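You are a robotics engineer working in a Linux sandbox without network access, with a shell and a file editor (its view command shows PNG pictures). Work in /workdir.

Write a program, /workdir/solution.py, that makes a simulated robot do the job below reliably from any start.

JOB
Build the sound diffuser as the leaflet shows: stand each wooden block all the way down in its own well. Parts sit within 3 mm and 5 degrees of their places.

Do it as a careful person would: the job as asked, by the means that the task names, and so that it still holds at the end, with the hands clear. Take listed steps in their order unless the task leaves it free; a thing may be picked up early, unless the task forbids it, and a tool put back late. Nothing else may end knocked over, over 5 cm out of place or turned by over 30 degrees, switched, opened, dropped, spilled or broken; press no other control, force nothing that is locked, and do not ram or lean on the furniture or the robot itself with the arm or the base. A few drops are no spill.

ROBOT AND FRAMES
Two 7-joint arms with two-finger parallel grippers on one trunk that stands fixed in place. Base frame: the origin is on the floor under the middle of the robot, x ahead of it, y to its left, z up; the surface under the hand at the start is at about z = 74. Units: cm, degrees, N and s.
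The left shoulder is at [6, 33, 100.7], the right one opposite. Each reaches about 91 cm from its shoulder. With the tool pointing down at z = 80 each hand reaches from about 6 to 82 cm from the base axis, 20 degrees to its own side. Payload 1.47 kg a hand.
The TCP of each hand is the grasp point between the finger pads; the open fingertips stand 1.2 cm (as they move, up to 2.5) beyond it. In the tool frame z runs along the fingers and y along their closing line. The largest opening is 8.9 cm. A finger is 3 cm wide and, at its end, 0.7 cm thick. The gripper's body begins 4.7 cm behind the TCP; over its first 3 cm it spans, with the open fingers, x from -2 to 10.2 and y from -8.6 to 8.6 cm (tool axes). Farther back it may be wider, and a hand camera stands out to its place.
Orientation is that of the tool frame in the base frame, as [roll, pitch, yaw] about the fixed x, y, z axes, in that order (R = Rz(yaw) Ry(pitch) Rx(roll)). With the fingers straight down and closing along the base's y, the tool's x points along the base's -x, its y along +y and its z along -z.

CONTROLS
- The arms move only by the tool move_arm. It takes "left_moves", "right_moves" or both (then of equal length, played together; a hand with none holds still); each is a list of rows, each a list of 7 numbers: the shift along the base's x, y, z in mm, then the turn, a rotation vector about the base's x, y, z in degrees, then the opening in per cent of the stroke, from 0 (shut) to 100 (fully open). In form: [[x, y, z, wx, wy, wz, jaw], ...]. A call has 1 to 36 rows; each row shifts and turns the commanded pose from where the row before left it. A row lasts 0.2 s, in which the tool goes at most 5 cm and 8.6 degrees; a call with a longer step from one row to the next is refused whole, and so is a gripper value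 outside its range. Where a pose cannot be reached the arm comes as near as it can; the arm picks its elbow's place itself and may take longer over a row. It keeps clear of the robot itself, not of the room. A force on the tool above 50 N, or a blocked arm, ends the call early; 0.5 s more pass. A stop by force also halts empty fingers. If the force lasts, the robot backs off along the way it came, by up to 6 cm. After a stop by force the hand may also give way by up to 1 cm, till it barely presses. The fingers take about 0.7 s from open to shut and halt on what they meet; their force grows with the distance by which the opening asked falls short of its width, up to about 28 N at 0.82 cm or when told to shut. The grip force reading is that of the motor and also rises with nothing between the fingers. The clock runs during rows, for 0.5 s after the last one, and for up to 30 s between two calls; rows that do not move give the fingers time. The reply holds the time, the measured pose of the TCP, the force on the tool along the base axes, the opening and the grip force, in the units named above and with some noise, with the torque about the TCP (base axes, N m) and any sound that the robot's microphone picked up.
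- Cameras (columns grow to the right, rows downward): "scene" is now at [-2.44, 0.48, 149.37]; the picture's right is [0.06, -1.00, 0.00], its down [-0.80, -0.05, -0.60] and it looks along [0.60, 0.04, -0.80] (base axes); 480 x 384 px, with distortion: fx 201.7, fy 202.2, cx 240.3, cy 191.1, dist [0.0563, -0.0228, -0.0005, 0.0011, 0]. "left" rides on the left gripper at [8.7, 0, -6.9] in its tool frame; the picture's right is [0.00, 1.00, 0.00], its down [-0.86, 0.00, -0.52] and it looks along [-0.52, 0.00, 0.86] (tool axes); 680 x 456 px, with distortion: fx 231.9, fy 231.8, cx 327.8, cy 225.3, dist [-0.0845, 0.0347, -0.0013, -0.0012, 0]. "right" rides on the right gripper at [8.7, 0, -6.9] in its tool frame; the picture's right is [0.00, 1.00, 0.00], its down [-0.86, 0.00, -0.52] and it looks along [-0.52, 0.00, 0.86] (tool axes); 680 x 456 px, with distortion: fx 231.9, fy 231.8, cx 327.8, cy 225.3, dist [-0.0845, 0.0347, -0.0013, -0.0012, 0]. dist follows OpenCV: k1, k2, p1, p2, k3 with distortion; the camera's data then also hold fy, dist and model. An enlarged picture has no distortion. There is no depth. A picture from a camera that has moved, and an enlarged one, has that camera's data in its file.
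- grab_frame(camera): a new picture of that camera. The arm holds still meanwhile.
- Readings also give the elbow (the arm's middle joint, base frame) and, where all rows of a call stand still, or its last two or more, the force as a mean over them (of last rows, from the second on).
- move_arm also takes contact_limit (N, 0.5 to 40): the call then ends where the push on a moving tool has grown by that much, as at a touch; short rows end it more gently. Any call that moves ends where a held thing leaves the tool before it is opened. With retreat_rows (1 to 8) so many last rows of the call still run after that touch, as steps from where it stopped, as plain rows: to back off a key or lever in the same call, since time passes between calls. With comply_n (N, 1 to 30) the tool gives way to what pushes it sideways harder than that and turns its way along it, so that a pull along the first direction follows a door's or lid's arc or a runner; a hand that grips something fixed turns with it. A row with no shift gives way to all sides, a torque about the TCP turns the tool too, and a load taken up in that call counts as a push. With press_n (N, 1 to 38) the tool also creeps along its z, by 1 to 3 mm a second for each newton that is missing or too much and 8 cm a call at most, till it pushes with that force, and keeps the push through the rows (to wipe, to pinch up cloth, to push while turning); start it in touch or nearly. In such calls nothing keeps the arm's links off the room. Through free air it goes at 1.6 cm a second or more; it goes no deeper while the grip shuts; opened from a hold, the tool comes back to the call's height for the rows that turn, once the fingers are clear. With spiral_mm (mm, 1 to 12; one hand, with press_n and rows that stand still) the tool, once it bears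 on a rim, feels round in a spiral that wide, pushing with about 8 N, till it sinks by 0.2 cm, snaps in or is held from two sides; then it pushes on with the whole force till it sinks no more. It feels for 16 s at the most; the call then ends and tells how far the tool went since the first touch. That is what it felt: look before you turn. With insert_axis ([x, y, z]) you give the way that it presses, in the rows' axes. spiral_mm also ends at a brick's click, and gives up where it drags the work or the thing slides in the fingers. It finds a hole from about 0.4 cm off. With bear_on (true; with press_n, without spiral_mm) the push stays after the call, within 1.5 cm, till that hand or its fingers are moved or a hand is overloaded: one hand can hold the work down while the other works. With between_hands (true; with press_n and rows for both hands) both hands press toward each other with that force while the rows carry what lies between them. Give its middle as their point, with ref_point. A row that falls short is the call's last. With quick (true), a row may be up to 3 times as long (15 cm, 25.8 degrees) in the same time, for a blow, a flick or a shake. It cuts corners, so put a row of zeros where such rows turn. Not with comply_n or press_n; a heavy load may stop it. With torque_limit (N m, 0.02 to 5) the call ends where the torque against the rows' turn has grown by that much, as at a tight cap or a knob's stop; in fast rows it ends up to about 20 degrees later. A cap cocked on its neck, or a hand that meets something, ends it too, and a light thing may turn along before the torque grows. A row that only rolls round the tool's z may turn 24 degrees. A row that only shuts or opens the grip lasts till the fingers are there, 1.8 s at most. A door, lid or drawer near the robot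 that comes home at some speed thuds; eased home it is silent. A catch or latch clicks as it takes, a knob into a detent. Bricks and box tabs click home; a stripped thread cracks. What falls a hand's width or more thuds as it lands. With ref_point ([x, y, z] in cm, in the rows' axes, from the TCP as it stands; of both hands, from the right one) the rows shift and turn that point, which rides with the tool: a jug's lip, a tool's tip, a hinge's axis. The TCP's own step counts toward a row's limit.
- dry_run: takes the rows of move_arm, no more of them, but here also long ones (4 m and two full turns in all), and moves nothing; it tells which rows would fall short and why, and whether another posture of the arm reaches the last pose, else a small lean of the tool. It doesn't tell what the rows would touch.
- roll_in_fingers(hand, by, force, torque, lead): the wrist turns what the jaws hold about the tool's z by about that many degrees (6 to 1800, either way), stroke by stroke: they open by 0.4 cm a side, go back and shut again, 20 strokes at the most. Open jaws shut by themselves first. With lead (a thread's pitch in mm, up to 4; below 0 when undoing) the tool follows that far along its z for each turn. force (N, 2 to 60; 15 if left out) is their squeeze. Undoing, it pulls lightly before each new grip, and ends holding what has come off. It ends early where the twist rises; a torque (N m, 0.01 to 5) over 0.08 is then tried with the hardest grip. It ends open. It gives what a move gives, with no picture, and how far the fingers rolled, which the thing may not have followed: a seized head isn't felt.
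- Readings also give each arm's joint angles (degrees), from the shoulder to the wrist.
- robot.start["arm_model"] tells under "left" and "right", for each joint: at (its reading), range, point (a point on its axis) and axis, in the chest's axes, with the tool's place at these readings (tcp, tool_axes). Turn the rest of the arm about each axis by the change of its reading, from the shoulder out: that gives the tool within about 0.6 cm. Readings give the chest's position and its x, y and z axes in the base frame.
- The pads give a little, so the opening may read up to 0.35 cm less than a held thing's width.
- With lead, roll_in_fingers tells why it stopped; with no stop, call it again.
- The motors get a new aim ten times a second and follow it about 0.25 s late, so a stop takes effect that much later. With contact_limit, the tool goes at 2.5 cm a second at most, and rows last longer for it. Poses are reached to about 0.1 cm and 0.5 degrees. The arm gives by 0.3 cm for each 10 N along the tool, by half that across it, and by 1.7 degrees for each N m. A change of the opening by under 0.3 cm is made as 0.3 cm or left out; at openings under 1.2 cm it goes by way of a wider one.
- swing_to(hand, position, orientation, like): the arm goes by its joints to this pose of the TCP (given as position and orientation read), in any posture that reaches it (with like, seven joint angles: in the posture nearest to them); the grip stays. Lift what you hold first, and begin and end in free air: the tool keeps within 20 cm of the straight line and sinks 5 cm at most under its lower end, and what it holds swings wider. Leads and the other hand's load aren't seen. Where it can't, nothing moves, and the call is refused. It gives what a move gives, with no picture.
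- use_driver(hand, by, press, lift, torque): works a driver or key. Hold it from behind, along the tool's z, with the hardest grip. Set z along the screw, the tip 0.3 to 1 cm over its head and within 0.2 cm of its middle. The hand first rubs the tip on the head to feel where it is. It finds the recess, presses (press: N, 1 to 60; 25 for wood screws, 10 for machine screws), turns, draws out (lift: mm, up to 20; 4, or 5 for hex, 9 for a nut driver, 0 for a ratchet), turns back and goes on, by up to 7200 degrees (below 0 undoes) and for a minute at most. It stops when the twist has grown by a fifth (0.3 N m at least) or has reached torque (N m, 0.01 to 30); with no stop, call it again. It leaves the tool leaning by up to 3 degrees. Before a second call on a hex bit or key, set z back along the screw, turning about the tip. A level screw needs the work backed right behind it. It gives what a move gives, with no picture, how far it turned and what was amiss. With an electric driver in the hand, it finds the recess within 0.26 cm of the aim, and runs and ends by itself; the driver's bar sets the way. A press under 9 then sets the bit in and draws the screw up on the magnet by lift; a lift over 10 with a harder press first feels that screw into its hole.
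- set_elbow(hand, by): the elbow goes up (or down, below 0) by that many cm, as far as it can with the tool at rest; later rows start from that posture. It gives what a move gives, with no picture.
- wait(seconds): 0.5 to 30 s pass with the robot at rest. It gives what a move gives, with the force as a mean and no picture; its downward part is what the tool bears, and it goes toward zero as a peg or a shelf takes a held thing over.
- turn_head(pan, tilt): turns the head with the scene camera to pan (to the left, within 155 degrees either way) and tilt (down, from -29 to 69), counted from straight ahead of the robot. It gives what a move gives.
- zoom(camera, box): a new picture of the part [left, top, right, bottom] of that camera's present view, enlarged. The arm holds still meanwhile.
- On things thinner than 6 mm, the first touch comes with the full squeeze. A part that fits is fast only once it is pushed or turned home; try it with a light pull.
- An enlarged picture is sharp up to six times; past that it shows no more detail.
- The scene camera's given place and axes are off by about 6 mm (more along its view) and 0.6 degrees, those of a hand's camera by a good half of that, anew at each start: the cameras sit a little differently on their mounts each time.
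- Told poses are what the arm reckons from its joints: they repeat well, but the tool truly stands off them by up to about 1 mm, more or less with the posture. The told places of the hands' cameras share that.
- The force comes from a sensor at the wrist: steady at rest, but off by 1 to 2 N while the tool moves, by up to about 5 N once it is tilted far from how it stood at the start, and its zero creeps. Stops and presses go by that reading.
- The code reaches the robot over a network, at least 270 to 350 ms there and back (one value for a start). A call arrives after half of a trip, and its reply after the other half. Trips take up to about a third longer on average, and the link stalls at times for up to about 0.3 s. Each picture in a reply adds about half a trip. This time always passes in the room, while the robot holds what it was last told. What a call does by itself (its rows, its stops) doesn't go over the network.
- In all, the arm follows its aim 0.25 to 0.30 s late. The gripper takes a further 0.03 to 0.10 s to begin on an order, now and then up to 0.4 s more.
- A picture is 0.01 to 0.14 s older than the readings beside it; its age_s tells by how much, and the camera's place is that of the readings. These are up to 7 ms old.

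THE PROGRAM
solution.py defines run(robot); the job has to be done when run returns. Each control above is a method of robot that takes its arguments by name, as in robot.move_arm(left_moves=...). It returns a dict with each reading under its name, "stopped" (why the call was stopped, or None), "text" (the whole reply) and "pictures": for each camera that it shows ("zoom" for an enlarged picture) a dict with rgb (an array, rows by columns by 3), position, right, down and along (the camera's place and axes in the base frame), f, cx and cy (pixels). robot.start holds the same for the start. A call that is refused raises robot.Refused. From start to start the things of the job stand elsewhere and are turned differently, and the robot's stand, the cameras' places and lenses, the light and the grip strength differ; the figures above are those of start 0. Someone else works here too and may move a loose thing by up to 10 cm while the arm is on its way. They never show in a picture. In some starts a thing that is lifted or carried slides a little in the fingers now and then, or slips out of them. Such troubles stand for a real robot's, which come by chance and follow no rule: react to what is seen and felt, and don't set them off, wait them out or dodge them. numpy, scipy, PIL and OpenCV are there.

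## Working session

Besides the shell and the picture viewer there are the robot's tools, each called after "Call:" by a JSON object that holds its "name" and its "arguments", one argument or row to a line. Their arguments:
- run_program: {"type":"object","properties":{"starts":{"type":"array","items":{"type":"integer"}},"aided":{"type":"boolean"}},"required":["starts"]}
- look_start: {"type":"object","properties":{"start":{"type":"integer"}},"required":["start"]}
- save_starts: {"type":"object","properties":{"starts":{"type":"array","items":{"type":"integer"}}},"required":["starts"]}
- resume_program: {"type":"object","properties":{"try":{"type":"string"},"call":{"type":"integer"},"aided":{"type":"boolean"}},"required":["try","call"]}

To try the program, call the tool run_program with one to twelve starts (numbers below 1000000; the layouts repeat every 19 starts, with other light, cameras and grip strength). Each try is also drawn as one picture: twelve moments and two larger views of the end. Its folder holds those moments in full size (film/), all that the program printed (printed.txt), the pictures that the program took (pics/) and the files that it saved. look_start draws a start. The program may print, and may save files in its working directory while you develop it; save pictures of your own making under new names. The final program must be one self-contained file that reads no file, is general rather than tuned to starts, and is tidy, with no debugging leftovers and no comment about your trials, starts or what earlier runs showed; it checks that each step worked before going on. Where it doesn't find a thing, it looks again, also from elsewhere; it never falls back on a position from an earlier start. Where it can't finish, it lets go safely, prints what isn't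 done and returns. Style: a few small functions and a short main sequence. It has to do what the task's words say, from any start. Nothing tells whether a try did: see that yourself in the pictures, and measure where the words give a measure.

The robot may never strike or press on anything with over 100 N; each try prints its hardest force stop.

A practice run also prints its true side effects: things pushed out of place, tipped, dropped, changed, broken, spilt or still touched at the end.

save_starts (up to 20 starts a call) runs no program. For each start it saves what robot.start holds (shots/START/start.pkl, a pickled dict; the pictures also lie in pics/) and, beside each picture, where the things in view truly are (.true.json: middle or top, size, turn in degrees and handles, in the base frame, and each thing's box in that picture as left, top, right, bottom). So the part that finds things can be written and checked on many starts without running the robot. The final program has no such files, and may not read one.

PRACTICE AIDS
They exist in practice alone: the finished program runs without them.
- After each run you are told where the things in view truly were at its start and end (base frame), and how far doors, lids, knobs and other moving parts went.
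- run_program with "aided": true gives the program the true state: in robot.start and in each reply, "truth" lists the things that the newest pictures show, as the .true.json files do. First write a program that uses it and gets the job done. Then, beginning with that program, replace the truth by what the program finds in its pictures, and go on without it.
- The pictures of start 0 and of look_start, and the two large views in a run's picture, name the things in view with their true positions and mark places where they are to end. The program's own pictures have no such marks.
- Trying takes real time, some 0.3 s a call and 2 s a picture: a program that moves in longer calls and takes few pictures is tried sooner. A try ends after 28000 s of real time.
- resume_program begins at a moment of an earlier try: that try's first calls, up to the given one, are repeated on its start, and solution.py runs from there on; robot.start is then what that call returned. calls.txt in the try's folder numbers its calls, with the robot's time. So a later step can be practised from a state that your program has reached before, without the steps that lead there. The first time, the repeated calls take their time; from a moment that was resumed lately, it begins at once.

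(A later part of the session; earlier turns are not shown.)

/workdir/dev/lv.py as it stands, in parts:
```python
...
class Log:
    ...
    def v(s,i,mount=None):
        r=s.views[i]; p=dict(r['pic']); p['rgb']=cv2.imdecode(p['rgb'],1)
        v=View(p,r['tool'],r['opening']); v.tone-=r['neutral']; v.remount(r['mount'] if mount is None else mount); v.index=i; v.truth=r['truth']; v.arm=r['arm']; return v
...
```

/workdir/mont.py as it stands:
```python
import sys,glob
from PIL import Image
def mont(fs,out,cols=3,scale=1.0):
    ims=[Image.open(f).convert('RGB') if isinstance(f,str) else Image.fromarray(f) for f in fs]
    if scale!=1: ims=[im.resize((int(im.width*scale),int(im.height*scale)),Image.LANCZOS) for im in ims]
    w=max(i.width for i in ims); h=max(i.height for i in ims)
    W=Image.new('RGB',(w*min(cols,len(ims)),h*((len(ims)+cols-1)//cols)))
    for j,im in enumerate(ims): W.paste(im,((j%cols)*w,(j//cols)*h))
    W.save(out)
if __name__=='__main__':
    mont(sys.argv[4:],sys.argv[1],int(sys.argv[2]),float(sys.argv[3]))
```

```bash
cd /workdir; cat dev/p2.py | sed -n 300,540p; cat dev/harness.py
```

```text
    @property
    def load(self):
        """The hand and the block in it, in the tool frame."""
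        return np.array([*gripper(self.width + PLAY), self.block.at(inv(self.grip)).box])

    def gap(self, pose, obstacles):
        """The room to spare in taking the block from a pose, or in leaving it there."""
        tool, body, rises = pose @ self.grip, self.block.at(pose).box, np.arange(0, 13, 1.5)
        hand = [shift(*way_out(tool) * rise) @ tool @ gripper(self.width + PLAY) for rise in rises]
        lifted = [shift(z=rise) @ body for rise in rises[1:]]
        return min(clearance(hand, [body, *obstacles], 0.6), clearance(lifted, obstacles, 0) + 0.6 + MARGIN)


@cache
def grips(colour):
    """The ways to hold a block: the tool's poses in its frame, the widths held, and a price for shallow holds."""
    height = HEIGHTS[colour]
    end = max(height - SIDE, 0) / 2
    faces = [(shift(z=z) @ turn(z=90 * k), SIDE) for z in sorted({-end, 0, end}) for k in range(4)]
    faces += [(turn(x=side), height) for side in (-90, 90) if height < 6]
    ways = [(face @ turn(y=angle) @ DOWN @ shift(z=depth - TIP), width, price)
            for face, width in faces for angle in range(0, 360, 9) for depth, price in ((0.8, 0), (0.2, 0.3), (-0.15, 0.8), (-0.45, 2))]
    return [np.array(column) for column in zip(*ways)]


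def moves(scene, block, goals, ignored=(), steepest=57):
    """Yield the ways to take a block to one of the goals, the easiest first."""
    obstacles = scene.obstacles(block, *ignored)
    tools, widths, prices = grips(block.colour)
    prices = prices + RANDOM.random(len(prices)) * min(0.2 * scene.setbacks, 1)
    picks = np.array([arm.strain(block.pose @ tools) for arm in scene.arms]) + prices
    usable = np.flatnonzero(np.isfinite(picks).any(0) & (np.abs((block.pose @ tools)[:, 2, 1]) < 0.72))
    drops = np.array(goals)[:, None] @ tools[usable]
    totals = np.array([arm.strain(drops) for arm in scene.arms]) + picks[:, None, usable]
    totals[:, -drops[..., 2, 2] < np.cos(np.radians(steepest))] = np.inf
    totals += 0.02 * norm(drops[..., :3, 3] - block.pose[:3, 3], axis=-1)
    free = {}
    for a, g, k in zip(*np.unravel_index(np.argsort(totals, axis=None)[:np.isfinite(totals).sum()], totals.shape)):
        move = Move(scene.arms[a], block, tools[usable[k]], widths[usable[k]], goals[g])
        if k not in free:
            free[k] = move.gap(block.pose, obstacles) > MARGIN
        if free[k] and move.gap(move.goal, obstacles) > MARGIN:
            yield move


def to_wells(scene, block, ignored=()):
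    goals = [scene.seat(well) @ turn(z=90 * k) for well in scene.open_wells(block.colour) for k in range(4)]
    return moves(scene, block, goals, ignored, 30)


def to_spots(scene, block, standing, ignored=()):
    """Yield the ways to stand or lay a block on a clear spot, preferably one between the arms."""
    spots = lattice(scene.tray[0, 3] + np.arange(-30, 12, 5), np.arange(-45, 46, 5), [TABLE]).reshape(-1, 3)
    others = scene.obstacles(block)[1:]
    room = np.array([clearance(shift(*spot) @ box((-0.1, 0.1), (-0.1, 0.1), (0, 10)), others, 12) for spot in spots])
    worth = np.where(room > (4 if standing else 7.5), room - 0.15 * np.abs(spots[:, 1]) - 0.1 * np.abs(spots[:, 0] - 38), -np.inf)
    rests = [shift(z=block.half[2])] if standing else [shift(z=SIDE / 2) @ turn(x=90) @ turn(z=90 * k) for k in range(4)]
    goals = [shift(*spot) @ turn(z=yaw) @ rest for spot in spots[np.argsort(-worth)[:8]] for yaw in range(0, 360, 45) for rest in rests]
    return moves(scene, block, goals, ignored)


def advances(scene, block, ignored=(), steps=3):
    """Yield the moves that bring a block nearer to a well: into it, upright on a clear spot, or lying on one."""
    yield from to_wells(scene, block, ignored)
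    for left, standing in ((1, True), (2, False))[:steps - 1]:
        verdicts = {}
        for move in to_spots(scene, block, standing, ignored):
            if id(move.goal) not in verdicts:
                verdicts[id(move.goal)] = any(advances(scene, block.at(move.goal), (block, *ignored), left))
            if verdicts[id(move.goal)]:
                yield move


def clearings(scene, block, ignored=()):
    """Yield the moves that merely take a block out of the way."""
    for standing in (True, False):
        yield from to_spots(scene, block, standing, ignored)


def first_workable(scene, candidates):
    """The first move that has clear ways and that the robot finds in reach, or None."""
    for move, _ in zip(candidates, range(12)):
        arm, pick, drop = move.arm, move.block.pose @ move.grip, move.goal @ move.grip
        there = arm.route(arm.pose, pick, gripper(move.width + PLAY), scene.obstacles())
        back = arm.route(pick, drop, move.load, scene.obstacles(move.block), TABLE + 3)
        if there and back:
            scene.call_on(arm)
            if arm.can_follow([*there[:-1:4], there[-1], pick, *back[:-1:4], back[-1], drop]):
                return move
    return None


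def choose_move(scene):
    """Clear stray blocks off the tray, then seat the colour that is due; make room where that is needed."""
    colour = scene.unfilled()[0][0]
    loose = [block for block in scene.blocks if not block.well]
    strays = [block for block in loose if scene.over_tray(block)]
    due = strays or [block for block in loose if block.colour == colour]
    due.sort(key=lambda block: -abs(block.pose[1, 3] - scene.tray[1, 3]))
    kinds = [advances] + [clearings] * bool(strays)
    for kind, block in product(kinds, due):
        if (kind is clearings or block.colour == colour) and (move := first_workable(scene, kind(scene, block))):
            return move
    for others, block in product((loose, scene.blocks), due):
        for wish, _ in zip(kinds[-1](scene, block, others), range(10)):
            for other in others:
                if other is not block and min(wish.gap(pose, [other.box]) for pose in (block.pose, wish.goal)) < MARGIN + 0.3:
                    if move := first_workable(scene, clearings(scene, other)):
                        return move
    raise Trouble(f'no way was found to go on with the {colour} blocks')


# Handling

def pick_up(scene, move):
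    """Look whether the block is still there, and grip it."""
    arm, block, hand = move.arm, move.block, gripper(move.width + PLAY)
    arm.jaw = move.width + PLAY
    tool = block.pose @ move.grip
    arm.travel(raised(tool, hand, CEILING, way_out(tool)), hand, scene.obstacles())
    support, pose = fit(block, [arm.look(block.box)], scene.blockers(block), SLIDE)
    if support < 0.45 or norm(pose[:3, 3] - block.pose[:3, 3]) > 1:
        raise Trouble(f'the {block.colour} block is not where it was')
    block.pose, tool = pose, pose @ move.grip
    arm.move(raised(tool, hand, CEILING, way_out(tool)))
    if arm.move(tool, 1.0, contact_limit=4):
        raise Trouble('the hand met something on its way down')
    arm.set_jaw(0)
    if abs(arm.opening - move.width) > 0.3:
        raise Trouble(f'the fingers missed the {block.colour} block')


def check_hold(scene, move):
    """Measure how the block sits between the fingers, where it may have slid or swung; gives whether it is there."""
    arm, block, fits = move.arm, move.block, []
    view = arm.look(block.at(arm.pose @ inv(move.grip)).box)
    x, y, z = arm.pose[:3, :3].T
    freedom = np.array([[*x, 0, 0, 0], [*y, 0, 0, 0], [*z, 0, 0, 0], [0, 0, 0, *y]])
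    for sunk, swing in product((0, 0.8, 1.6), (0, -7, 7, -18, 18)):
        guess = arm.pose @ shift(z=1.5 + sunk) @ turn(y=swing) @ shift(z=-1.5) @ inv(move.grip)
        support, pose = fit(block.at(guess), [view], scene.blockers(block), freedom)
        fits.append((support - 0.005 * norm(difference(arm.pose @ inv(move.grip), pose)[3:]), pose))
    support, pose = max(fits, key=lambda each: each[0])
    if support > 0.45:
        move.grip = inv(pose) @ arm.pose
    return support > 0.45


def set_down(scene, move):
    """Carry the block to its goal and lower it until it bears there; gives whether it is all the way down."""
    arm, obstacles = move.arm, scene.obstacles(move.block)
    goal = arm.tray @ inv(scene.tray) @ move.goal
    arm.travel(goal @ move.grip, move.load, obstacles, TABLE + 3)
    level = lowest(arm.pose @ move.load)
    if not check_hold(scene, move) or move.gap(move.goal, obstacles) < 0:
        return False
    tool = goal @ move.grip
    arm.move(raised(tool, move.load, level))
    if arm.move(shift(z=1.7) @ tool, 1.0, contact_limit=4) or not arm.move(shift(z=-0.7) @ tool, 0.2, contact_limit=8):
        return False
    if scene.over_tray(move.block.at(move.goal)):
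        arm.press(comply_n=1.5)
        if arm.pose[2, 3] - tool[2, 3] > 0.3:
            arm.press(spiral_mm=4)
    return abs(arm.pose[2, 3] - tool[2, 3]) < 0.3


def let_go(move):
    arm, hand = move.arm, gripper(move.width + PLAY)
    arm.set_jaw(move.width + PLAY)
    arm.move(raised(arm.pose, hand, max(CEILING, lowest(arm.pose @ hand) + 5), way_out(arm.pose)), 2.5)


def deliver(scene, move):
    """Set the held block down at its goal; failing that, lower it where it was taken."""
    arm, taken = move.arm, move.arm.pose
    try:
        if not any(set_down(scene, move) for _ in range(3)):
            raise Trouble(f'the {move.block.colour} block would not go down')
    except Trouble:
        if arm.opening > move.width - 0.3:
            arm.travel(taken, move.load, scene.obstacles(move.block), TABLE + 3)
            arm.move(shift(z=-0.5) @ taken, 0.3, contact_limit=4)
        raise


def carry_out(scene, move):
    """Take a block to its goal and see that it stays there. Whatever happens, the hand ends empty and clear."""
    try:
        pick_up(scene, move)
        deliver(scene, move)
    finally:
        scene.blocks.remove(move.block)
        let_go(move)
    block = scene.enter(move.block.at(move.goal))
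    if not still_there(scene, block, [move.arm.look(block.box)]):
        raise Trouble(f'the {block.colour} block is not seen where it was put')


def build(scene):
    """Fill the wells, looking over the table first, after each setback and at the end."""
    while scene.setbacks < 20:
        try:
            for demand in (0.48, 0.4, 0.32):
                survey(scene, demand)
                if not any(scene.missing(colour) for colour in COLOURS):
                    break
            if not scene.unfilled():
                return
            for _ in range(2 * len(scene.plan)):
                if scene.unfilled():
                    carry_out(scene, choose_move(scene))
        except Trouble as trouble:
            print(trouble)
        scene.setbacks += 1


def run(robot):
    scene = Scene(robot)
    try:
        for arm in scene.arms:
            arm.swing_to_rest()
        scene.tray = find_tray(scene)
        scene.fixtures += tray_boxes(scene.tray)
        scene.plan, scene.leaflet = read_leaflet(scene)
        scene.fixtures.append(scene.leaflet)
        build(scene)
        for arm in scene.arms:
            scene.park(arm)
    except Trouble as trouble:
        print(trouble)
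    if scene.plan and not scene.unfilled():
        print('All blocks are seated.')
    else:
        print('Not done:', scene.unfilled() or 'no block is seated')


# ---- development harness (not part of the final program) ----
import pickle as _pickle, time as _time, traceback as _tb, os as _os, sys as _sys
np.set_printoptions(suppress=True, precision=2, linewidth=220)
_LOG, _VIEWS, _EV, _ST = [], [], [], dict(calls=0, t=0, truth={}, t0=_time.time())
def _log(*a):
    line = f"[{_ST['calls']} t{_ST['t']:.0f} r{_time.time()-_ST['t0']:.0f}] " + ' '.join(str(x) for x in a)
    with open('out.txt', 'a') as f: f.write(line + '\n')
_RNG = np.random.default_rng(int(_time.time() * 1e6) % 2**31)
def _forced(robot, k):
    h = 'left' if 'left_moves' in k else 'right'; rows = k[h + '_moves']
    if not CFG.get('drop') or len(k) > 1 or rows[0][6] != 0 or np.abs(np.array(rows)[:, :3].sum(0)).max() < 20: return None
    if _ST.get('drops', 0) >= CFG.get('drops', 6) or _RNG.random() > CFG['drop']: return None
    n = int(_RNG.integers(1, len(rows)))
    if CFG.get('late') and _RNG.random() < .6: n = max(n, len(rows) - 2 - int(_RNG.integers(0, 3)))
    _ST['drops'] = _ST.get('drops', 0) + 1
    r = robot.move_arm(**{h + '_moves': rows[:n - 1] + [rows[n - 1][:6] + [60]] + [[0] * 6 + [60]] * 3}); _ST['calls'] += 2
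    robot.move_arm(**{h + '_moves': [[0, 0, 30, 0, 0, 0, 60]] * 2})
    r = robot.move_arm(**{h + '_moves': [[0] * 7] * 5})
    r['stopped'] = f'FORCED drop in row {n} of {len(rows)}'; return r
class _Proxy:
    def __init__(s, robot): s.r = robot; s.start = robot.start; s.Refused = robot.Refused
    def __getattr__(s, n):
        def call(**k):
            _ST['calls'] += 1
            r = _forced(s.r, k) if n == 'move_arm' else None
            r = r or getattr(s.r, n)(**k)
            _ST['t'] = r.get('t', _ST['t']); _ST['reply'] = r
            if r.get('truth'): _ST['truth'] = r['truth']
            if r.get('pictures'): _ST['pic'] = list(r['pictures'].values())[0]
            if n == 'dry_run' and 'fall short' in r['text']: _log('  dry:', r['text'][:260].replace('\n', ' '))
            if n == 'move_arm':
                h = 'left' if 'left_moves' in k else 'right'
                if r['stopped'] or 'contact_limit' in k or 'press_n' in k or CFG.get('verbose'):
                    _log('  mv', h, r[h+'_position'], r[h+'_orientation'], 'F', r[h+'_contact_force'], 'w', r[h+'_gripper_width'], 'q', np.round(r[h+'_joint angles']).astype(int), (r['stopped'] or '')[:90])
            return r
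        return call
def _wrap(name, after, owner=None):
    f = getattr(owner, name) if owner else globals()[name]
    def g(*a, **k):
        t = _time.process_time()
        try: r = f(*a, **k)
        except Trouble as e:
            _log('TROUBLE in', name, e); raise
        after(r, _time.process_time() - t, *a, **k); return r
    setattr(owner, name, g) if owner else globals().__setitem__(name, g)
def _desc(b):
    p = b.pose; yaw = np.degrees(np.arctan2(p[1, 0], p[0, 0]))
    return f"{b.colour} {p[:3,3]} slant {slant(p[:3,2]):.0f} yaw {yaw:.0f}" + (f" well {b.well}" if b.well else '')
def _err(b):
    T = [t for t in _ST['truth'] if b.colour in t['name']]
    if not T: return ''
    t = min(T, key=lambda t: norm(b.pose[:3, 3] - t['centre']))
    return f"err {b.pose[:3,3]-t['centre']}"
def _on_look(v, dt, arm, subject=None):
    p = dict(_ST['pic']); p['rgb'] = cv2.imencode('.png', p['rgb'])[1]
    v.index = len(_VIEWS)
    _VIEWS.append(dict(pic=p, tool=v.tool, opening=arm.opening, mount=arm.mount, neutral=arm.neutral, arm=arm.name, truth=_ST['truth'], call=_ST['calls']))
def _blocks(bs): return [(b.colour, b.pose.copy(), b.well) for b in bs]
_wrap('look', _on_look, Arm)
_wrap('match_tray', lambda r, dt, view, plane, size, yaws, scale=1.0: scale == 1.0 and _log('match_tray v', view.index, round(r[0], 2), r[1][:3, 3], f'{dt:.1f}s'))
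_wrap('calibrate', lambda r, dt, views, rough: _log('calibrate', [v.index for v in views], round(r[0], 2), r[1], r[2][:3, 3], 'yaw %.2f' % np.degrees(r[2][1, 0]), f'{dt:.1f}s'))
_wrap('locate_print', lambda r, dt, view, g: _log('print v', view.index, round(r[0], 2), r[1][:3, 3], r[1][:3, 1], f'{dt:.1f}s'))
_wrap('read_cells', lambda r, dt, *a: _log('cells', r and ''.join('-' if c == 'wood' else c[0] for c in r.values())))
_search = search
def search(views, colour, known, *a):
    _EV.append(('search', [v.index for v in views], colour, _ST['scene'].missing(colour), _blocks(known))); t = _time.process_time()
    for sc, b in _search(views, colour, known, *a):
        _log('search', colour, 'v', views[0].index, round(sc, 2), b and _desc(b), b and _err(b), f'{_time.process_time() - t:.1f}s'); yield sc, b
        t = _time.process_time()
_fits = []
def _on_fit(r, dt, block, views, blockers, *a, **k): _fits.append((r[0], r[1], block, views))
_wrap('fit', _on_fit)
_refs = []
_wrap('refine', lambda r, dt, block, views, *a: _refs.append((r, block, views)))
def _on_inspect(r, dt, scene, block):
    mine = [x for x in _refs if x[2] is _refs[-1][2]]; _refs.clear()
    _log('inspect', _desc(block), '=>', round(r[0], 2), _desc(r[1]), _err(r[1]), np.array([x[0][0] for x in mine]), [v.index for v in mine[0][2]])
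    _EV.append(('inspect', [v.index for v in mine[0][2]], _blocks([block]), _blocks(scene.blocks), _blocks([r[1]])))
_wrap('inspect', _on_inspect)
def _on_still(r, dt, scene, block, views):
    sc, pose = _fits[-1][:2]
    if not r or sc < 0.4 or len(views) < 4: _log('  still_there', r, _desc(block), round(sc, 2), round(colour_share(block.at(pose), views, scene.blockers(block)), 2), difference(block.pose, pose)[[0, 1, 5]], _err(block), 'v', views[0].index, len(views))
    _EV.append(('still', [v.index for v in views], _blocks([block]), _blocks([b for b in scene.blocks if b is not block]), r, sc))
_wrap('still_there', _on_still)
_wrap('survey', lambda r, dt, scene, demand: _log('survey done', demand, len(scene.blocks), 'seated', sum(bool(b.well) for b in scene.blocks), f'{dt:.1f}s'))
_wrap('build', lambda *a: None)
def _on_choose(m, dt, scene):
    _ST['scene'] = scene; _ST['moves'] = _ST.get('moves', 0) + 1; _fits.clear(); _refs.clear()
    a, b = m.block.pose @ m.grip, m.goal @ m.grip
    _log(f"MOVE {_ST['moves']}", m.arm.name, _desc(m.block), '->', m.goal[:3, 3], 'slant %.0f' % slant(m.goal[:3, 2]), 'tilts %.0f %.0f' % (slant(-a[:3, 2]), slant(-b[:3, 2])), 'grip', m.grip[:3, 3], f'{dt:.1f}s')
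    _EV.append(('move', m.arm.name, _blocks([m.block]), m.grip, m.goal, _blocks(scene.blocks)))
_wrap('choose_move', _on_choose)
_pick = pick_up
def pick_up(scene, move):
    p0 = move.block.pose
    try: _pick(scene, move)
    finally:
        if _fits: _log('  pre', round(_fits[-1][0], 2), difference(p0, _fits[-1][1])[[0, 1, 5]], 'v', _fits[-1][3][0].index, _err(move.block)); _EV.append(('pre', _fits[-1][3][0].index, _blocks([move.block.at(p0)]), _blocks(scene.blocks)))
_hold = check_hold
def check_hold(scene, move):
    g0 = move.grip; _fits.clear(); r = _hold(scene, move)
    b = move.block.at(move.arm.pose @ inv(move.grip)); d = difference(inv(g0), inv(move.grip))
    _log('  hold', r, round(max(f[0] for f in _fits), 2), len(_fits), d[[0, 2, 4]], 'v', _fits[-1][3][0].index, 'togo', difference(b.pose, move.arm.tray @ inv(scene.tray) @ move.goal), _err(b))
    _EV.append(('hold', _fits[-1][3][0].index, move.block.colour, g0, move.grip, _blocks([x for x in scene.blocks if x is not move.block])))
    return r
_wrap('set_down', lambda r, dt, *a: r or _log('  set_down FAILED'))
_wrap('carry_out', lambda *a: None)
_Scene = Scene
class Scene(_Scene):
    def __init__(s, robot): _Scene.__init__(s, robot); _ST['scene'] = s
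_run = run
def run(robot):
    try: (globals().get('experiment') or _run)(_Proxy(robot))
    except Exception: _log(_tb.format_exc()); print(_tb.format_exc()[-600:])
    finally:
        s = _ST['scene']; _log('END', len(s.unfilled()), 'unfilled; setbacks', s.setbacks, 'moves', _ST.get('moves'), 'cpu %.0f' % _time.process_time())
        _pickle.dump(dict(views=_VIEWS, events=_EV, tray=s.tray, leaflet=s.leaflet, plan=s.plan, trays=[a.tray for a in s.arms], blocks=_blocks(s.blocks)), open('log.pkl', 'wb'))
```

```bash
cd /workdir; cat dev/story.sh; cat dev/lv.py; ls runs/014_start51 | head -20; wc runs/014_start51/out.txt; grep -n "TROUBLE in" runs/014_start51/out.txt | cut -c1-170 | head -60
```

```text
#!/bin/bash
# story.sh dir from to [all]
python3 - "$@" <<'P'
import sys,re,glob
d=glob.glob('/workdir/runs/'+sys.argv[1]+'*')[0]; a,b=int(sys.argv[2]),int(sys.argv[3]); full=len(sys.argv)>4
for l in open(d+'/out.txt'):
    m=re.match(r'\[(\d+) t\d+ r\d+\] (.*)',l)
    if not m or not a<=int(m[1])<=b: continue
    s=m[2]
    if not full and not re.match(r'MOVE|TROUBLE in (carry|choose|survey)|inspect|survey|  still_there False.* 3$',s): continue
    s=re.sub(r'\[\d+(, \d+)+\]','',s); s=re.sub(r'stopped in row.*asked.*','STOP',s); s=re.sub(r'; the commanded.*| [\d.]+s$','',s)
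    s=re.sub(r'(\d\.\d)\d',r'\1',s) if s.startswith('MOVE') else s
    s=re.sub(r' +',' ',s).replace('[ ','[').replace(' ]',']')
    if s.startswith('inspect') and not full: s='inspect '+s.split('=>')[1]
    print(m[1],s[:190])
P
import sys,pickle,glob
sys.path.insert(0,'/workdir/dev'); sys.path.insert(0,'/workdir')
from sol import *
import sol
from mont import mont
np.set_printoptions(suppress=True,linewidth=200,precision=2)
class Log:
    def __init__(s,name):
        s.d=pickle.load(open(glob.glob(f'/workdir/runs/{name}*/log.pkl')[0] if not name.startswith('/') else name,'rb')); s.__dict__.update(s.d); s.c={}
    def v(s,i,mount=None):
        r=s.views[i]; p=dict(r['pic']); p['rgb']=cv2.imdecode(p['rgb'],1)
        v=View(p,r['tool'],r['opening']); v.tone-=r['neutral']; v.remount(r['mount'] if mount is None else mount); v.index=i; v.truth=r['truth']; v.arm=r['arm']; return v
def B(t): return Block(*t)
def draw(v,blocks=(),tray=None,gain=1):
    im=np.clip(v.rgb*gain,0,255).astype(np.uint8).copy()
    for b in blocks:
        P,_,f,s=outline(HEIGHTS[b.colour])@b.pose[:3,:3].T; P=P+b.pose[:3,3]
        k=(((v.eye-P)*f).sum(1)>0)|(((v.eye-P)*s).sum(1)>0)
        for u in v.project(P[k]): cv2.circle(im,(int(round(u[0]*8)),int(round(u[1]*8))),8,(0,255,0),-1,cv2.LINE_AA,3)
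    if tray is not None:
        for u in v.project(tray_walls(tray)[0]): cv2.circle(im,(int(round(u[0]*8)),int(round(u[1]*8))),12,(0,0,255),-1,cv2.LINE_AA,3)
    return im
def truth_blocks(v):
    return [Block(t['name'].split()[0],shift(*t['centre'])@turn(z=t['yaw'])) for t in v.truth if 'block' in t['name']]
def edges(v,b,blockers=(),reach=.1,like=False):
    im=v.rgb.astype(np.uint8).copy()
    if like: im[...,2]=likeness(v.tone,b.colour)*255
    e=sight_edges(v,b,list(blockers),reach)
    for u,w,s in zip(v.project(e[:,:3]),v.project(e[:,:3]+e[:,3:6]*e[:,7:8]),e[:,12]):
        cv2.circle(im,(int(round(w[0]*8)),int(round(w[1]*8))),20,(int(255*(1-s)),int(255*s),0),-1,cv2.LINE_AA,3)
        cv2.circle(im,(int(round(u[0]*8)),int(round(u[1]*8))),8,(0,0,0),-1,cv2.LINE_AA,3)
    return im
calls.txt
film
film.png
log.pkl
out.txt
pics
printed.txt
solution.py
  1278  33767 172727 runs/014_start51/out.txt
32:[78 t201 r171] TROUBLE in carry_out the fingers missed the white block
64:[173 t428 r339] TROUBLE in set_down FORCED drop in row 3 of 7
65:[175 t432 r341] TROUBLE in carry_out FORCED drop in row 3 of 7
80:[232 t576 r439] TROUBLE in set_down FORCED drop in row 12 of 14
81:[234 t580 r441] TROUBLE in carry_out FORCED drop in row 12 of 14
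97:[295 t725 r541] TROUBLE in set_down FORCED drop in row 10 of 11
98:[297 t728 r544] TROUBLE in carry_out FORCED drop in row 10 of 11
106:[338 t832 r613] TROUBLE in set_down FORCED drop in row 2 of 4
107:[340 t836 r615] TROUBLE in carry_out FORCED drop in row 2 of 4
171:[510 t1238 r889] TROUBLE in set_down FORCED drop in row 5 of 6
172:[512 t1242 r891] TROUBLE in carry_out FORCED drop in row 5 of 6
195:[588 t1422 r1017] TROUBLE in set_down FORCED drop in row 3 of 9
196:[590 t1426 r1018] TROUBLE in carry_out FORCED drop in row 3 of 9
217:[655 t1585 r1129] TROUBLE in carry_out the teal block would not go down
231:[702 t1700 r1205] TROUBLE in carry_out the teal block would not go down
262:[790 t1907 r1350] TROUBLE in set_down stopped in row 7 (left hand): the held thing left the tool; the commanded pose is now the measured one
263:[792 t1911 r1352] TROUBLE in carry_out stopped in row 7 (left hand): the held thing left the tool; the commanded pose is now the measured one
271:[830 t2003 r1413] TROUBLE in set_down stopped in row 4 (left hand): the held thing left the tool; the commanded pose is now the measured one
272:[832 t2007 r1415] TROUBLE in carry_out stopped in row 4 (left hand): the held thing left the tool; the commanded pose is now the measured one
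309:[929 t2240 r1573] TROUBLE in carry_out the brown block would not go down
520:[1451 t3299 r2478] TROUBLE in carry_out the brown block would not go down
530:[1536 t3500 r2649] TROUBLE in set_down stopped in row 4 (right hand): the held thing left the tool; the commanded pose is now the measured one
531:[1538 t3504 r2651] TROUBLE in carry_out stopped in row 4 (right hand): the held thing left the tool; the commanded pose is now the measured one
675:[1908 t4226 r3315] TROUBLE in set_down stopped in row 4 (right hand): the held thing left the tool; the commanded pose is now the measured one
676:[1910 t4230 r3318] TROUBLE in carry_out stopped in row 4 (right hand): the held thing left the tool; the commanded pose is now the measured one
838:[2326 t5032 r4031] TROUBLE in set_down stopped in row 4 (right hand): the held thing left the tool; the commanded pose is now the measured one
839:[2328 t5036 r4034] TROUBLE in carry_out stopped in row 4 (right hand): the held thing left the tool; the commanded pose is now the measured one
890:[2498 t5386 r4325] TROUBLE in carry_out the brown block would not go down
953:[2700 t5814 r4636] TROUBLE in set_down stopped in row 4 (right hand): the held thing left the tool; the commanded pose is now the measured one
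954:[2702 t5818 r4638] TROUBLE in carry_out stopped in row 4 (right hand): the held thing left the tool; the commanded pose is now the measured one
1016:[2902 t6241 r4933] TROUBLE in carry_out the brown block is not where it was
```

```bash
cd /workdir; dev/story.sh 014_start51 430 1460 | cut -c1-170 | head -120
```

```text
444 MOVE 15 right orange [38.2 -0.1 76.7] slant 0 yaw -58 -> [56.1 10.0 77.9] slant 0 tilts 0 0 grip [0. 0. 2.6]
464 MOVE 16 left orange [72.9 4.6 76.7] slant 0 yaw -112 -> [64.1 6. 77.9] slant 0 tilts 9 9 grip [-0. -0.2 2.6]
483 MOVE 17 right teal [59.3 -35.4 78.] slant 0 yaw 173 -> [60.1 -2. 79.2] slant 0 tilts 0 0 grip [0. 0. 3.8]
502 MOVE 18 left teal [81.0 34.1 78.] slant 0 yaw 173 -> [64.1 14. 79.2] slant 0 tilts 18 18 grip [0.7 -0. 2.1]
512 TROUBLE in carry_out FORCED drop in row 5 of 6
542 inspect  0.82 teal [88.53 37.68 75.8] slant 90 yaw 122 err [0.13 -0.02 0.] [0.82] 
542 survey done 0.48 18 seated 11
543 MOVE 19 left teal [88.5 37.6 75.8] slant 90 yaw 122 -> [33.1 5. 78.] slant 0 tilts 36 54 grip [-0. -1.3 3.1]
560 MOVE 20 right teal [57.4 -18.7 78.] slant 0 yaw 39 -> [56.1 2.0 79.2] slant 0 tilts 0 0 grip [0. 0. 3.8]
579 MOVE 21 left teal [50.8 21.6 78.] slant 0 yaw 41 -> [52.1 10.0 79.2] slant 0 tilts 0 0 grip [0. 0. 3.8]
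590 TROUBLE in carry_out FORCED drop in row 3 of 9
620 inspect  0.86 teal [58.7 29.52 75.8] slant 90 yaw 13 err [0.1 0.02 0.] [0.86] 
620 survey done 0.48 18 seated 12
621 MOVE 22 left teal [58.7 29.5 75.8] slant 90 yaw 13 -> [38.1 -10. 75.8] slant 90 tilts 0 0 grip [0. 1.6 0.]
638 MOVE 23 right teal [38.1 -10. 75.8] slant 90 yaw -135 -> [38.1 -10. 78.] slant 0 tilts 45 45 grip [0. 1.6 -0.5]
655 TROUBLE in carry_out the teal block would not go down
685 inspect  0.72 teal [38.33 -9.79 75.8] slant 90 yaw 45 err [0.13 -0.09 0.] [0.72] 
685 survey done 0.48 18 seated 12
686 MOVE 24 right teal [38.3 -9.7 75.8] slant 90 yaw 45 -> [38.1 -10. 78.] slant 0 tilts 45 45 grip [-0. -1.6 -0.5]
702 TROUBLE in carry_out the teal block would not go down
732 inspect  0.74 teal [38.33 -9.73 75.8] slant 90 yaw -135 err [0.13 -0.03 0.] [0.74] 
732 survey done 0.48 18 seated 12
733 MOVE 25 right teal [38.3 -9.7 75.8] slant 90 yaw -135 -> [38.1 -10. 78.] slant 0 tilts 45 45 grip [0. 1.8 -0.3]
750 MOVE 26 left teal [38.1 -10. 78.] slant 0 yaw 180 -> [52.1 10.0 79.2] slant 0 tilts 0 0 grip [0. 0. 3.8]
766 MOVE 27 left teal [33.1 5. 78.] slant 0 yaw 45 -> [64.1 14. 79.2] slant 0 tilts 0 0 grip [0. 0. 3.8]
783 MOVE 28 left brown [73.8 41.8 79.2] slant 0 yaw 66 -> [60.1 6. 80.4] slant 0 tilts 0 0 grip [0. 0. 1.6]
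792 TROUBLE in carry_out stopped in row 7 (left hand): the held thing left the tool
822 inspect  0.7 brown [83.29 46.29 75.8] slant 90 yaw -77 err [18.29 9.39 -3.4] [0.7] 
822 survey done 0.48 18 seated 14
823 MOVE 29 left brown [83.2 46.2 75.8] slant 90 yaw -77 -> [38.1 0. 75.8] slant 90 tilts 18 18 grip [-0. -2.1 -4.1]
832 TROUBLE in carry_out stopped in row 4 (left hand): the held thing left the tool
862 inspect  0.73 brown [79.6 41.46 75.8] slant 90 yaw -92 err [14.6 4.56 -3.4] [0.73] 
862 survey done 0.48 18 seated 14
863 MOVE 30 left brown [79.6 41.4 75.8] slant 90 yaw -92 -> [38.1 0. 75.8] slant 90 tilts 9 9 grip [0. 1.6 3.7]
878 MOVE 31 left brown [65.1 36.9 79.2] slant 0 yaw 64 -> [60.1 6. 80.4] slant 0 tilts 0 0 grip [0. 0. 1.6]
897 MOVE 32 right brown [67.4 -14.9 79.2] slant 0 yaw 65 -> [52.1 -1.9 80.4] slant 0 tilts 0 0 grip [0. 0. 5.1]
913 MOVE 33 right brown [59.6 -12.0 79.2] slant 0 yaw -175 -> [64.1 2. 80.4] slant 0 tilts 0 0 grip [0. 0. 1.6]
929 TROUBLE in carry_out the brown block would not go down
961  still_there False white [60.14 2. 76.7] slant 0 yaw -0 well (1, 3) 0.36 0.25 [0.02 0.04 -0.6] err [0.14 0. 0.] v 266 3
969  still_there False orange [64.14 -2. 77.95] slant 0 yaw -0 well (0, 4) 0.16 0.76 [0.17 0.08 1.79] err [0.14 1.4 0.05] v 269 3
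975  still_there False teal [60.14 -2. 79.2] slant 0 yaw -0 well (1, 4) 0.18 0.78 [0.01 0.01 0.61] err [0.64 -0.6 -0.3] v 272 3
981 inspect  0.68 brown [60.42 -12.84 79.25] slant 0 yaw 7 err [8.42 -10.84 -1.15] [0.68] 
987 inspect  0.26 teal [59.34 -0.14 79.16] slant 23 yaw -97 err [-0.16 1.26 -0.34] [0.26 0.16] 
993 inspect  0.7 teal [59.68 -1.39 79.55] slant 128 yaw 175 err [0.18 0.01 0.05] [0.7 0.16] 
999 inspect  0.77 orange [64.12 -3.35 77.97] slant 66 yaw -91 err [0.12 0.05 0.07] [0.77 0.26] 
999 survey done 0.48 17 seated 13
1023 survey done 0.4 17 seated 13
1047 survey done 0.32 17 seated 13
1048 MOVE 34 right brown [60.4 -12.8 79.2] slant 0 yaw 7 -> [48.1 -20. 79.2] slant 0 tilts 0 0 grip [0. 0. 5.1]
1063 MOVE 35 right brown [48.1 -20. 79.2] slant 0 yaw 0 -> [48.1 -20. 79.2] slant 0 tilts 0 0 grip [0. 0. 5.1]
1078 MOVE 36 right brown [48.1 -20. 79.2] slant 0 yaw 0 -> [48.1 -20. 79.2] slant 0 tilts 0 0 grip [0. 0. 5.1]
1093 MOVE 37 right brown [48.1 -20. 79.2] slant 0 yaw 0 -> [48.1 -20. 79.2] slant 0 tilts 0 0 grip [0. 0. 1.6]
1108 MOVE 38 right brown [48.1 -20. 79.2] slant 0 yaw -90 -> [48.1 -20. 79.2] slant 0 tilts 0 0 grip [0. 0. 5.1]
1123 MOVE 39 right brown [48.1 -20. 79.2] slant 0 yaw -90 -> [48.1 -20. 79.2] slant 0 tilts 0 0 grip [0. 0. 1.6]
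1138 MOVE 40 right brown [48.1 -20. 79.2] slant 0 yaw -90 -> [48.1 -20. 79.2] slant 0 tilts 0 0 grip [0. 0. 2.2]
1153 MOVE 41 right brown [48.1 -20. 79.2] slant 0 yaw -90 -> [48.1 -20. 79.2] slant 0 tilts 0 0 grip [0. 0. 5.1]
1168 MOVE 42 right brown [48.1 -20. 79.2] slant 0 yaw -90 -> [48.1 -20. 79.2] slant 0 tilts 0 0 grip [0. 0. 1.6]
1183 MOVE 43 right brown [48.1 -20. 79.2] slant 0 yaw -90 -> [48.1 -20. 79.2] slant 0 tilts 0 0 grip [0. 0. 1.6]
1198 MOVE 44 right brown [48.1 -20. 79.2] slant 0 yaw -90 -> [48.1 -20. 79.2] slant 0 tilts 0 0 grip [0. 0. 5.1]
1213 MOVE 45 right brown [48.1 -20. 79.2] slant 0 yaw 180 -> [48.1 -20. 79.2] slant 0 tilts 0 0 grip [0. 0. 5.1]
1228 MOVE 46 right brown [48.1 -20. 79.2] slant 0 yaw 180 -> [48.1 -20. 79.2] slant 0 tilts 0 0 grip [0. 0. 5.7]
1243 MOVE 47 right brown [48.1 -20. 79.2] slant 0 yaw 180 -> [48.1 -20. 79.2] slant 0 tilts 0 0 grip [0. 0. 5.1]
1258 MOVE 48 right brown [48.1 -20. 79.2] slant 0 yaw 180 -> [48.1 -20. 79.2] slant 0 tilts 0 0 grip [0. 0. 1.6]
1273 MOVE 49 right brown [48.1 -20. 79.2] slant 0 yaw 180 -> [48.1 -20. 79.2] slant 0 tilts 0 0 grip [0. 0. 1.6]
1288 MOVE 50 right brown [48.1 -20. 79.2] slant 0 yaw 180 -> [48.1 -20. 79.2] slant 0 tilts 0 0 grip [0. 0. 1.6]
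1303 MOVE 51 right brown [48.1 -20. 79.2] slant 0 yaw 90 -> [48.1 -20. 79.2] slant 0 tilts 0 0 grip [0. 0. 1.6]
1318 MOVE 52 right brown [48.1 -20. 79.2] slant 0 yaw 90 -> [48.1 -20. 79.2] slant 0 tilts 0 0 grip [0. 0. 5.1]
1333 MOVE 53 right brown [48.1 -20. 79.2] slant 0 yaw 90 -> [48.1 -20. 79.2] slant 0 tilts 0 0 grip [0. 0. 5.1]
1348 MOVE 54 right brown [48.1 -20. 79.2] slant 0 yaw 0 -> [48.1 -20. 79.2] slant 0 tilts 0 0 grip [0. 0. 5.1]
1363 MOVE 55 right brown [48.1 -20. 79.2] slant 0 yaw 0 -> [48.1 -20. 79.2] slant 0 tilts 0 0 grip [0. 0. 5.1]
1378 MOVE 56 right brown [48.1 -20. 79.2] slant 0 yaw -90 -> [48.1 -20. 79.2] slant 0 tilts 0 0 grip [0. 0. 5.1]
1405 MOVE 57 right brown [48.1 -20. 79.2] slant 0 yaw 180 -> [48.1 -20. 79.2] slant 0 tilts 0 0 grip [0. 0. 1.6]
1420 MOVE 58 right brown [48.1 -20. 79.2] slant 0 yaw 90 -> [48.1 -20. 79.2] slant 0 tilts 0 0 grip [0. 0. 1.6]
1435 MOVE 59 right brown [48.1 -20. 79.2] slant 0 yaw 90 -> [48.1 -20. 79.2] slant 0 tilts 0 0 grip [0. 0. 1.6]
1451 TROUBLE in carry_out the brown block would not go down
```

```bash
cd /workdir; dev/story.sh 014_start51 895 930 all | cut -c1-200; echo; dev/story.sh 014_start51 636 656 all | cut -c1-200;  sed -n '913,931p' runs/014_start51/calls.txt | cut -c1-260
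```

```text
897 MOVE 32 right brown [67.4 -14.9 79.2] slant 0 yaw 65 -> [52.1 -1.9 80.4] slant 0 tilts 0 0 grip [0. 0. 5.1]
901  mv right [67.4, -14.9, 84.41] [179.8, 0.3, -25.2] F [0.2, -0.5, 0.3] w 4.99 q [1 43 22 79 -16 62 51] 
902  pre 0.76 [-0.03 0.03 0.23] v 249 err [0.08 -0.02 -0.05]
905  hold True 0.68 15 [0.06 0.02 0.24] v 250 togo [-0.08 0.02 -11.8 -0.2 0.24 0.11] err [0.11 -0.03 0.05]
907  mv right [52.07, -1.85, 87.34] [179.7, 0.5, 0.4] F [0.3, -0.4, -0.2] w 3.6 q [5 26 34 103 -17 57 45] 
908  mv right [52.13, -1.92, 85.64] [179.8, 0.3, 0.0] F [-0.3, -1.0, 0.6] w 3.6 q [5 27 33 104 -18 54 46] STOP
909  mv right [52.14, -1.97, 85.63] [-179.8, 0.3, -0.1] F [-1.1, -1.9, 9.3] w 3.6 q [5 27 33 105 -18 54 46] 
912  still_there True brown [52.14 -1.99 80.45] slant 0 yaw -0 well (3, 4) 0.64 0.72 [-0.05 -0.02 0.03] err [0.14 0.01 0.05] v 251 1
913 MOVE 33 right brown [59.6 -12.0 79.2] slant 0 yaw -175 -> [64.1 2. 80.4] slant 0 tilts 0 0 grip [0. 0. 1.6]
917  mv right [59.66, -12.01, 80.87] [179.9, -0.1, -84.1] F [0.1, -0.6, 0.2] w 4.99 q [8 32 16 101 -11 48 113] 
918  pre 0.74 [-0. 0.02 0.46] v 252 err [7.68 -10. -1.15]
921  hold False 0.32 15 [0. 0. 0.] v 253 togo [-0.1 0.11 -12.77 -0.1 0. 0.2] err [4.23 -4.02 12.82]
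921  set_down FAILED
923  hold False 0.37 15 [0. 0. 0.] v 254 togo [0.03 -0.06 -12.87 -0.1 0. 0.3] err [4.1 -3.85 12.92]
923  set_down FAILED
925  hold False 0.4 15 [0. 0. 0.] v 255 togo [0.02 -0.05 -12.83 -0.1 -0. -0.2] err [4.11 -3.86 12.88]
925  set_down FAILED
927  mv right [59.62, -12.17, 86.72] [179.8, 0.2, -83.9] F [-0.2, -0.6, 0.6] w 3.6 q [8 27 15 99 -8 55 110] STOP
929 TROUBLE in carry_out the brown block would not go down

638 MOVE 23 right teal [38.1 -10. 75.8] slant 90 yaw -135 -> [38.1 -10. 78.] slant 0 tilts 45 45 grip [0. 1.6 -0.5]
642  mv right [38.77, -10.57, 77.27] [179.8, 44.9, 134.7] F [-0.2, -0.5, 0.5] w 4.99 q [4 28 52 136 -74 72 -24] 
643  pre 0.63 [0.24 -0.17 -0.14] v 172 err [0.28 -0.27 0.]
646  hold True 0.92 15 [0.3 -0.57 -0.84] v 173 togo [-0.25 0.25 -4.74 0.94 0.49 0.26] err [0.1 -0.18 0.04]
646  set_down FAILED
648  hold True 0.79 15 [-0.01 -0.02 -0.06] v 174 togo [0.03 0. -2.96 0.09 -0.07 -0.31] err [0.12 -0.14 0.06]
648  set_down FAILED
650  hold True 0.74 15 [-0.02 -0.03 -0.09] v 175 togo [0.03 0.03 -3.04 0.19 -0.07 0.19] err [0.12 -0.16 0.04]
650  set_down FAILED
653  mv right [38.86, -10.44, 77.31] [180.0, 44.6, 134.9] F [-0.5, -0.2, 0.8] w 3.6 q [9 26 46 135 -72 68 -26] STOP
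655 TROUBLE in carry_out the teal block would not go down
913 2198.8 s dry_run
914 2202.5 s move_arm
915 2202.9 s zoom
916 2204.7 s move_arm
917 2209.6 s move_arm
918 2211.3 s move_arm
919 2213.8 s move_arm
920 2219.9 s move_arm
921 2220.3 s zoom
922 2222.4 s move_arm
923 2222.8 s zoom
924 2224.9 s move_arm
925 2225.3 s zoom
926 2232.0 s move_arm
927 2236.1 s move_arm
928 2237.9 s move_arm
929 2239.8 s move_arm
930 2243.9 s move_arm
931 2245.4 s swing_to
```

```bash
cd /workdir; cat > /tmp/a.py <<'E'
from lv import *
L=Log('014_start51')
ims=[L.v(i).rgb.astype(np.uint8) for i in (251,252,253,254,255,256,261,262,266,267,268,269)]
ims=[cv2.resize(i,(480,360)) for i in ims]
cv2.imwrite('/tmp/m.png',np.vstack([np.hstack(ims[i:i+4]) for i in (0,4,8)])[...,::-1])
for e in L.events:
    if e[0]=='hold' and e[1]==253: print(e[3])
    if e[0]=='move' and abs(e[2][0][1][1,3]+12.0)<0.1: print(e[3],e[4])
E
cd dev; python3 /tmp/a.py
```

```text
Traceback (most recent call last):
  File "/tmp/a.py", line 1, in <module>
    from lv import *
ModuleNotFoundError: No module named 'lv'
```

View /tmp/m.png

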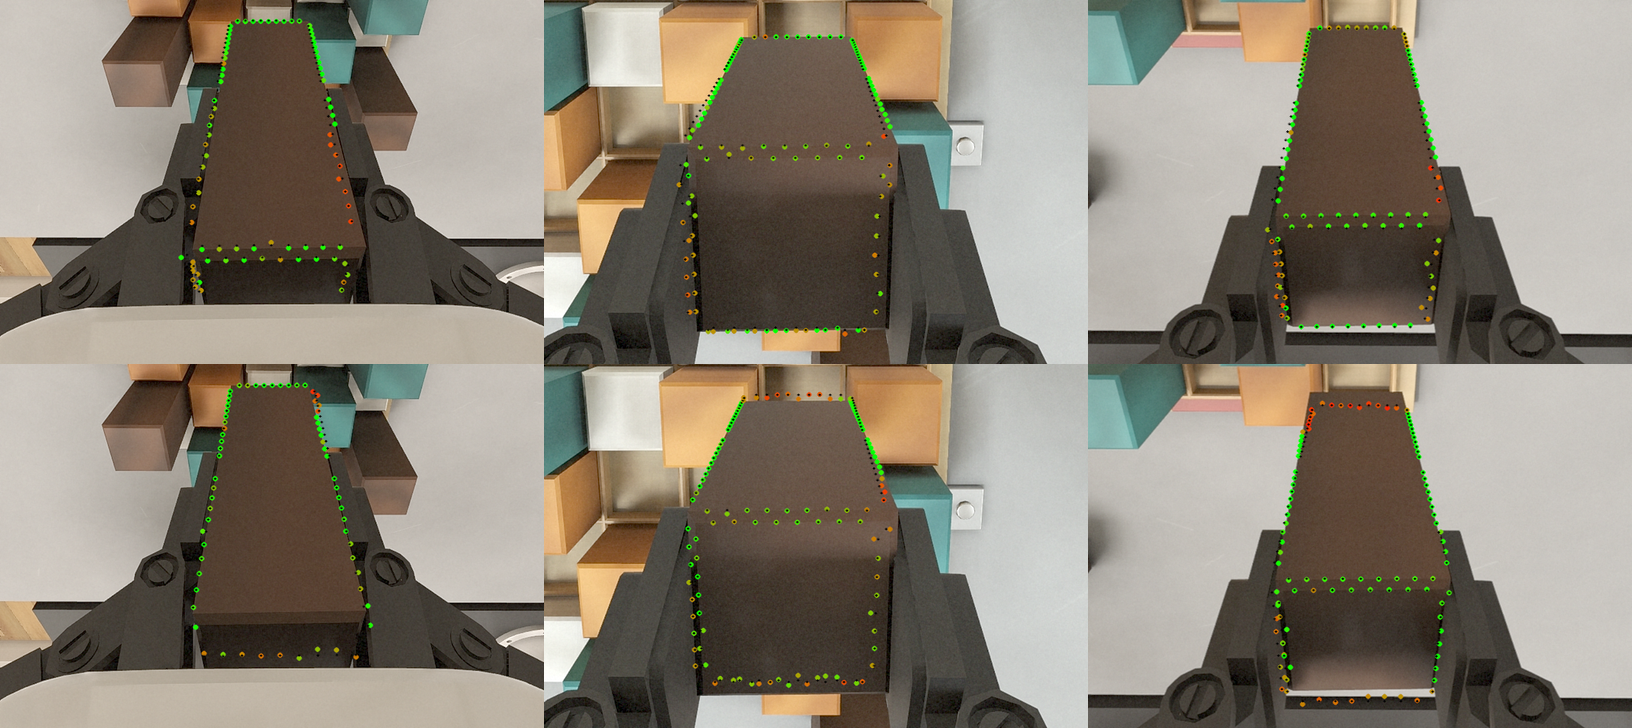

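```bash
cd /workdir/dev; export PYTHONPATH=/workdir/dev; python3 /tmp/a.py
```

```text
Traceback (most recent call last):
  File "/tmp/a.py", line 1, in <module>
    from lv import *
  File "/workdir/dev/lv.py", line 3, in <module>
    from sol import *
  File "/workdir/dev/sol.py", line 11, in <module>
    import cv2
ModuleNotFoundError: No module named 'cv2'
```

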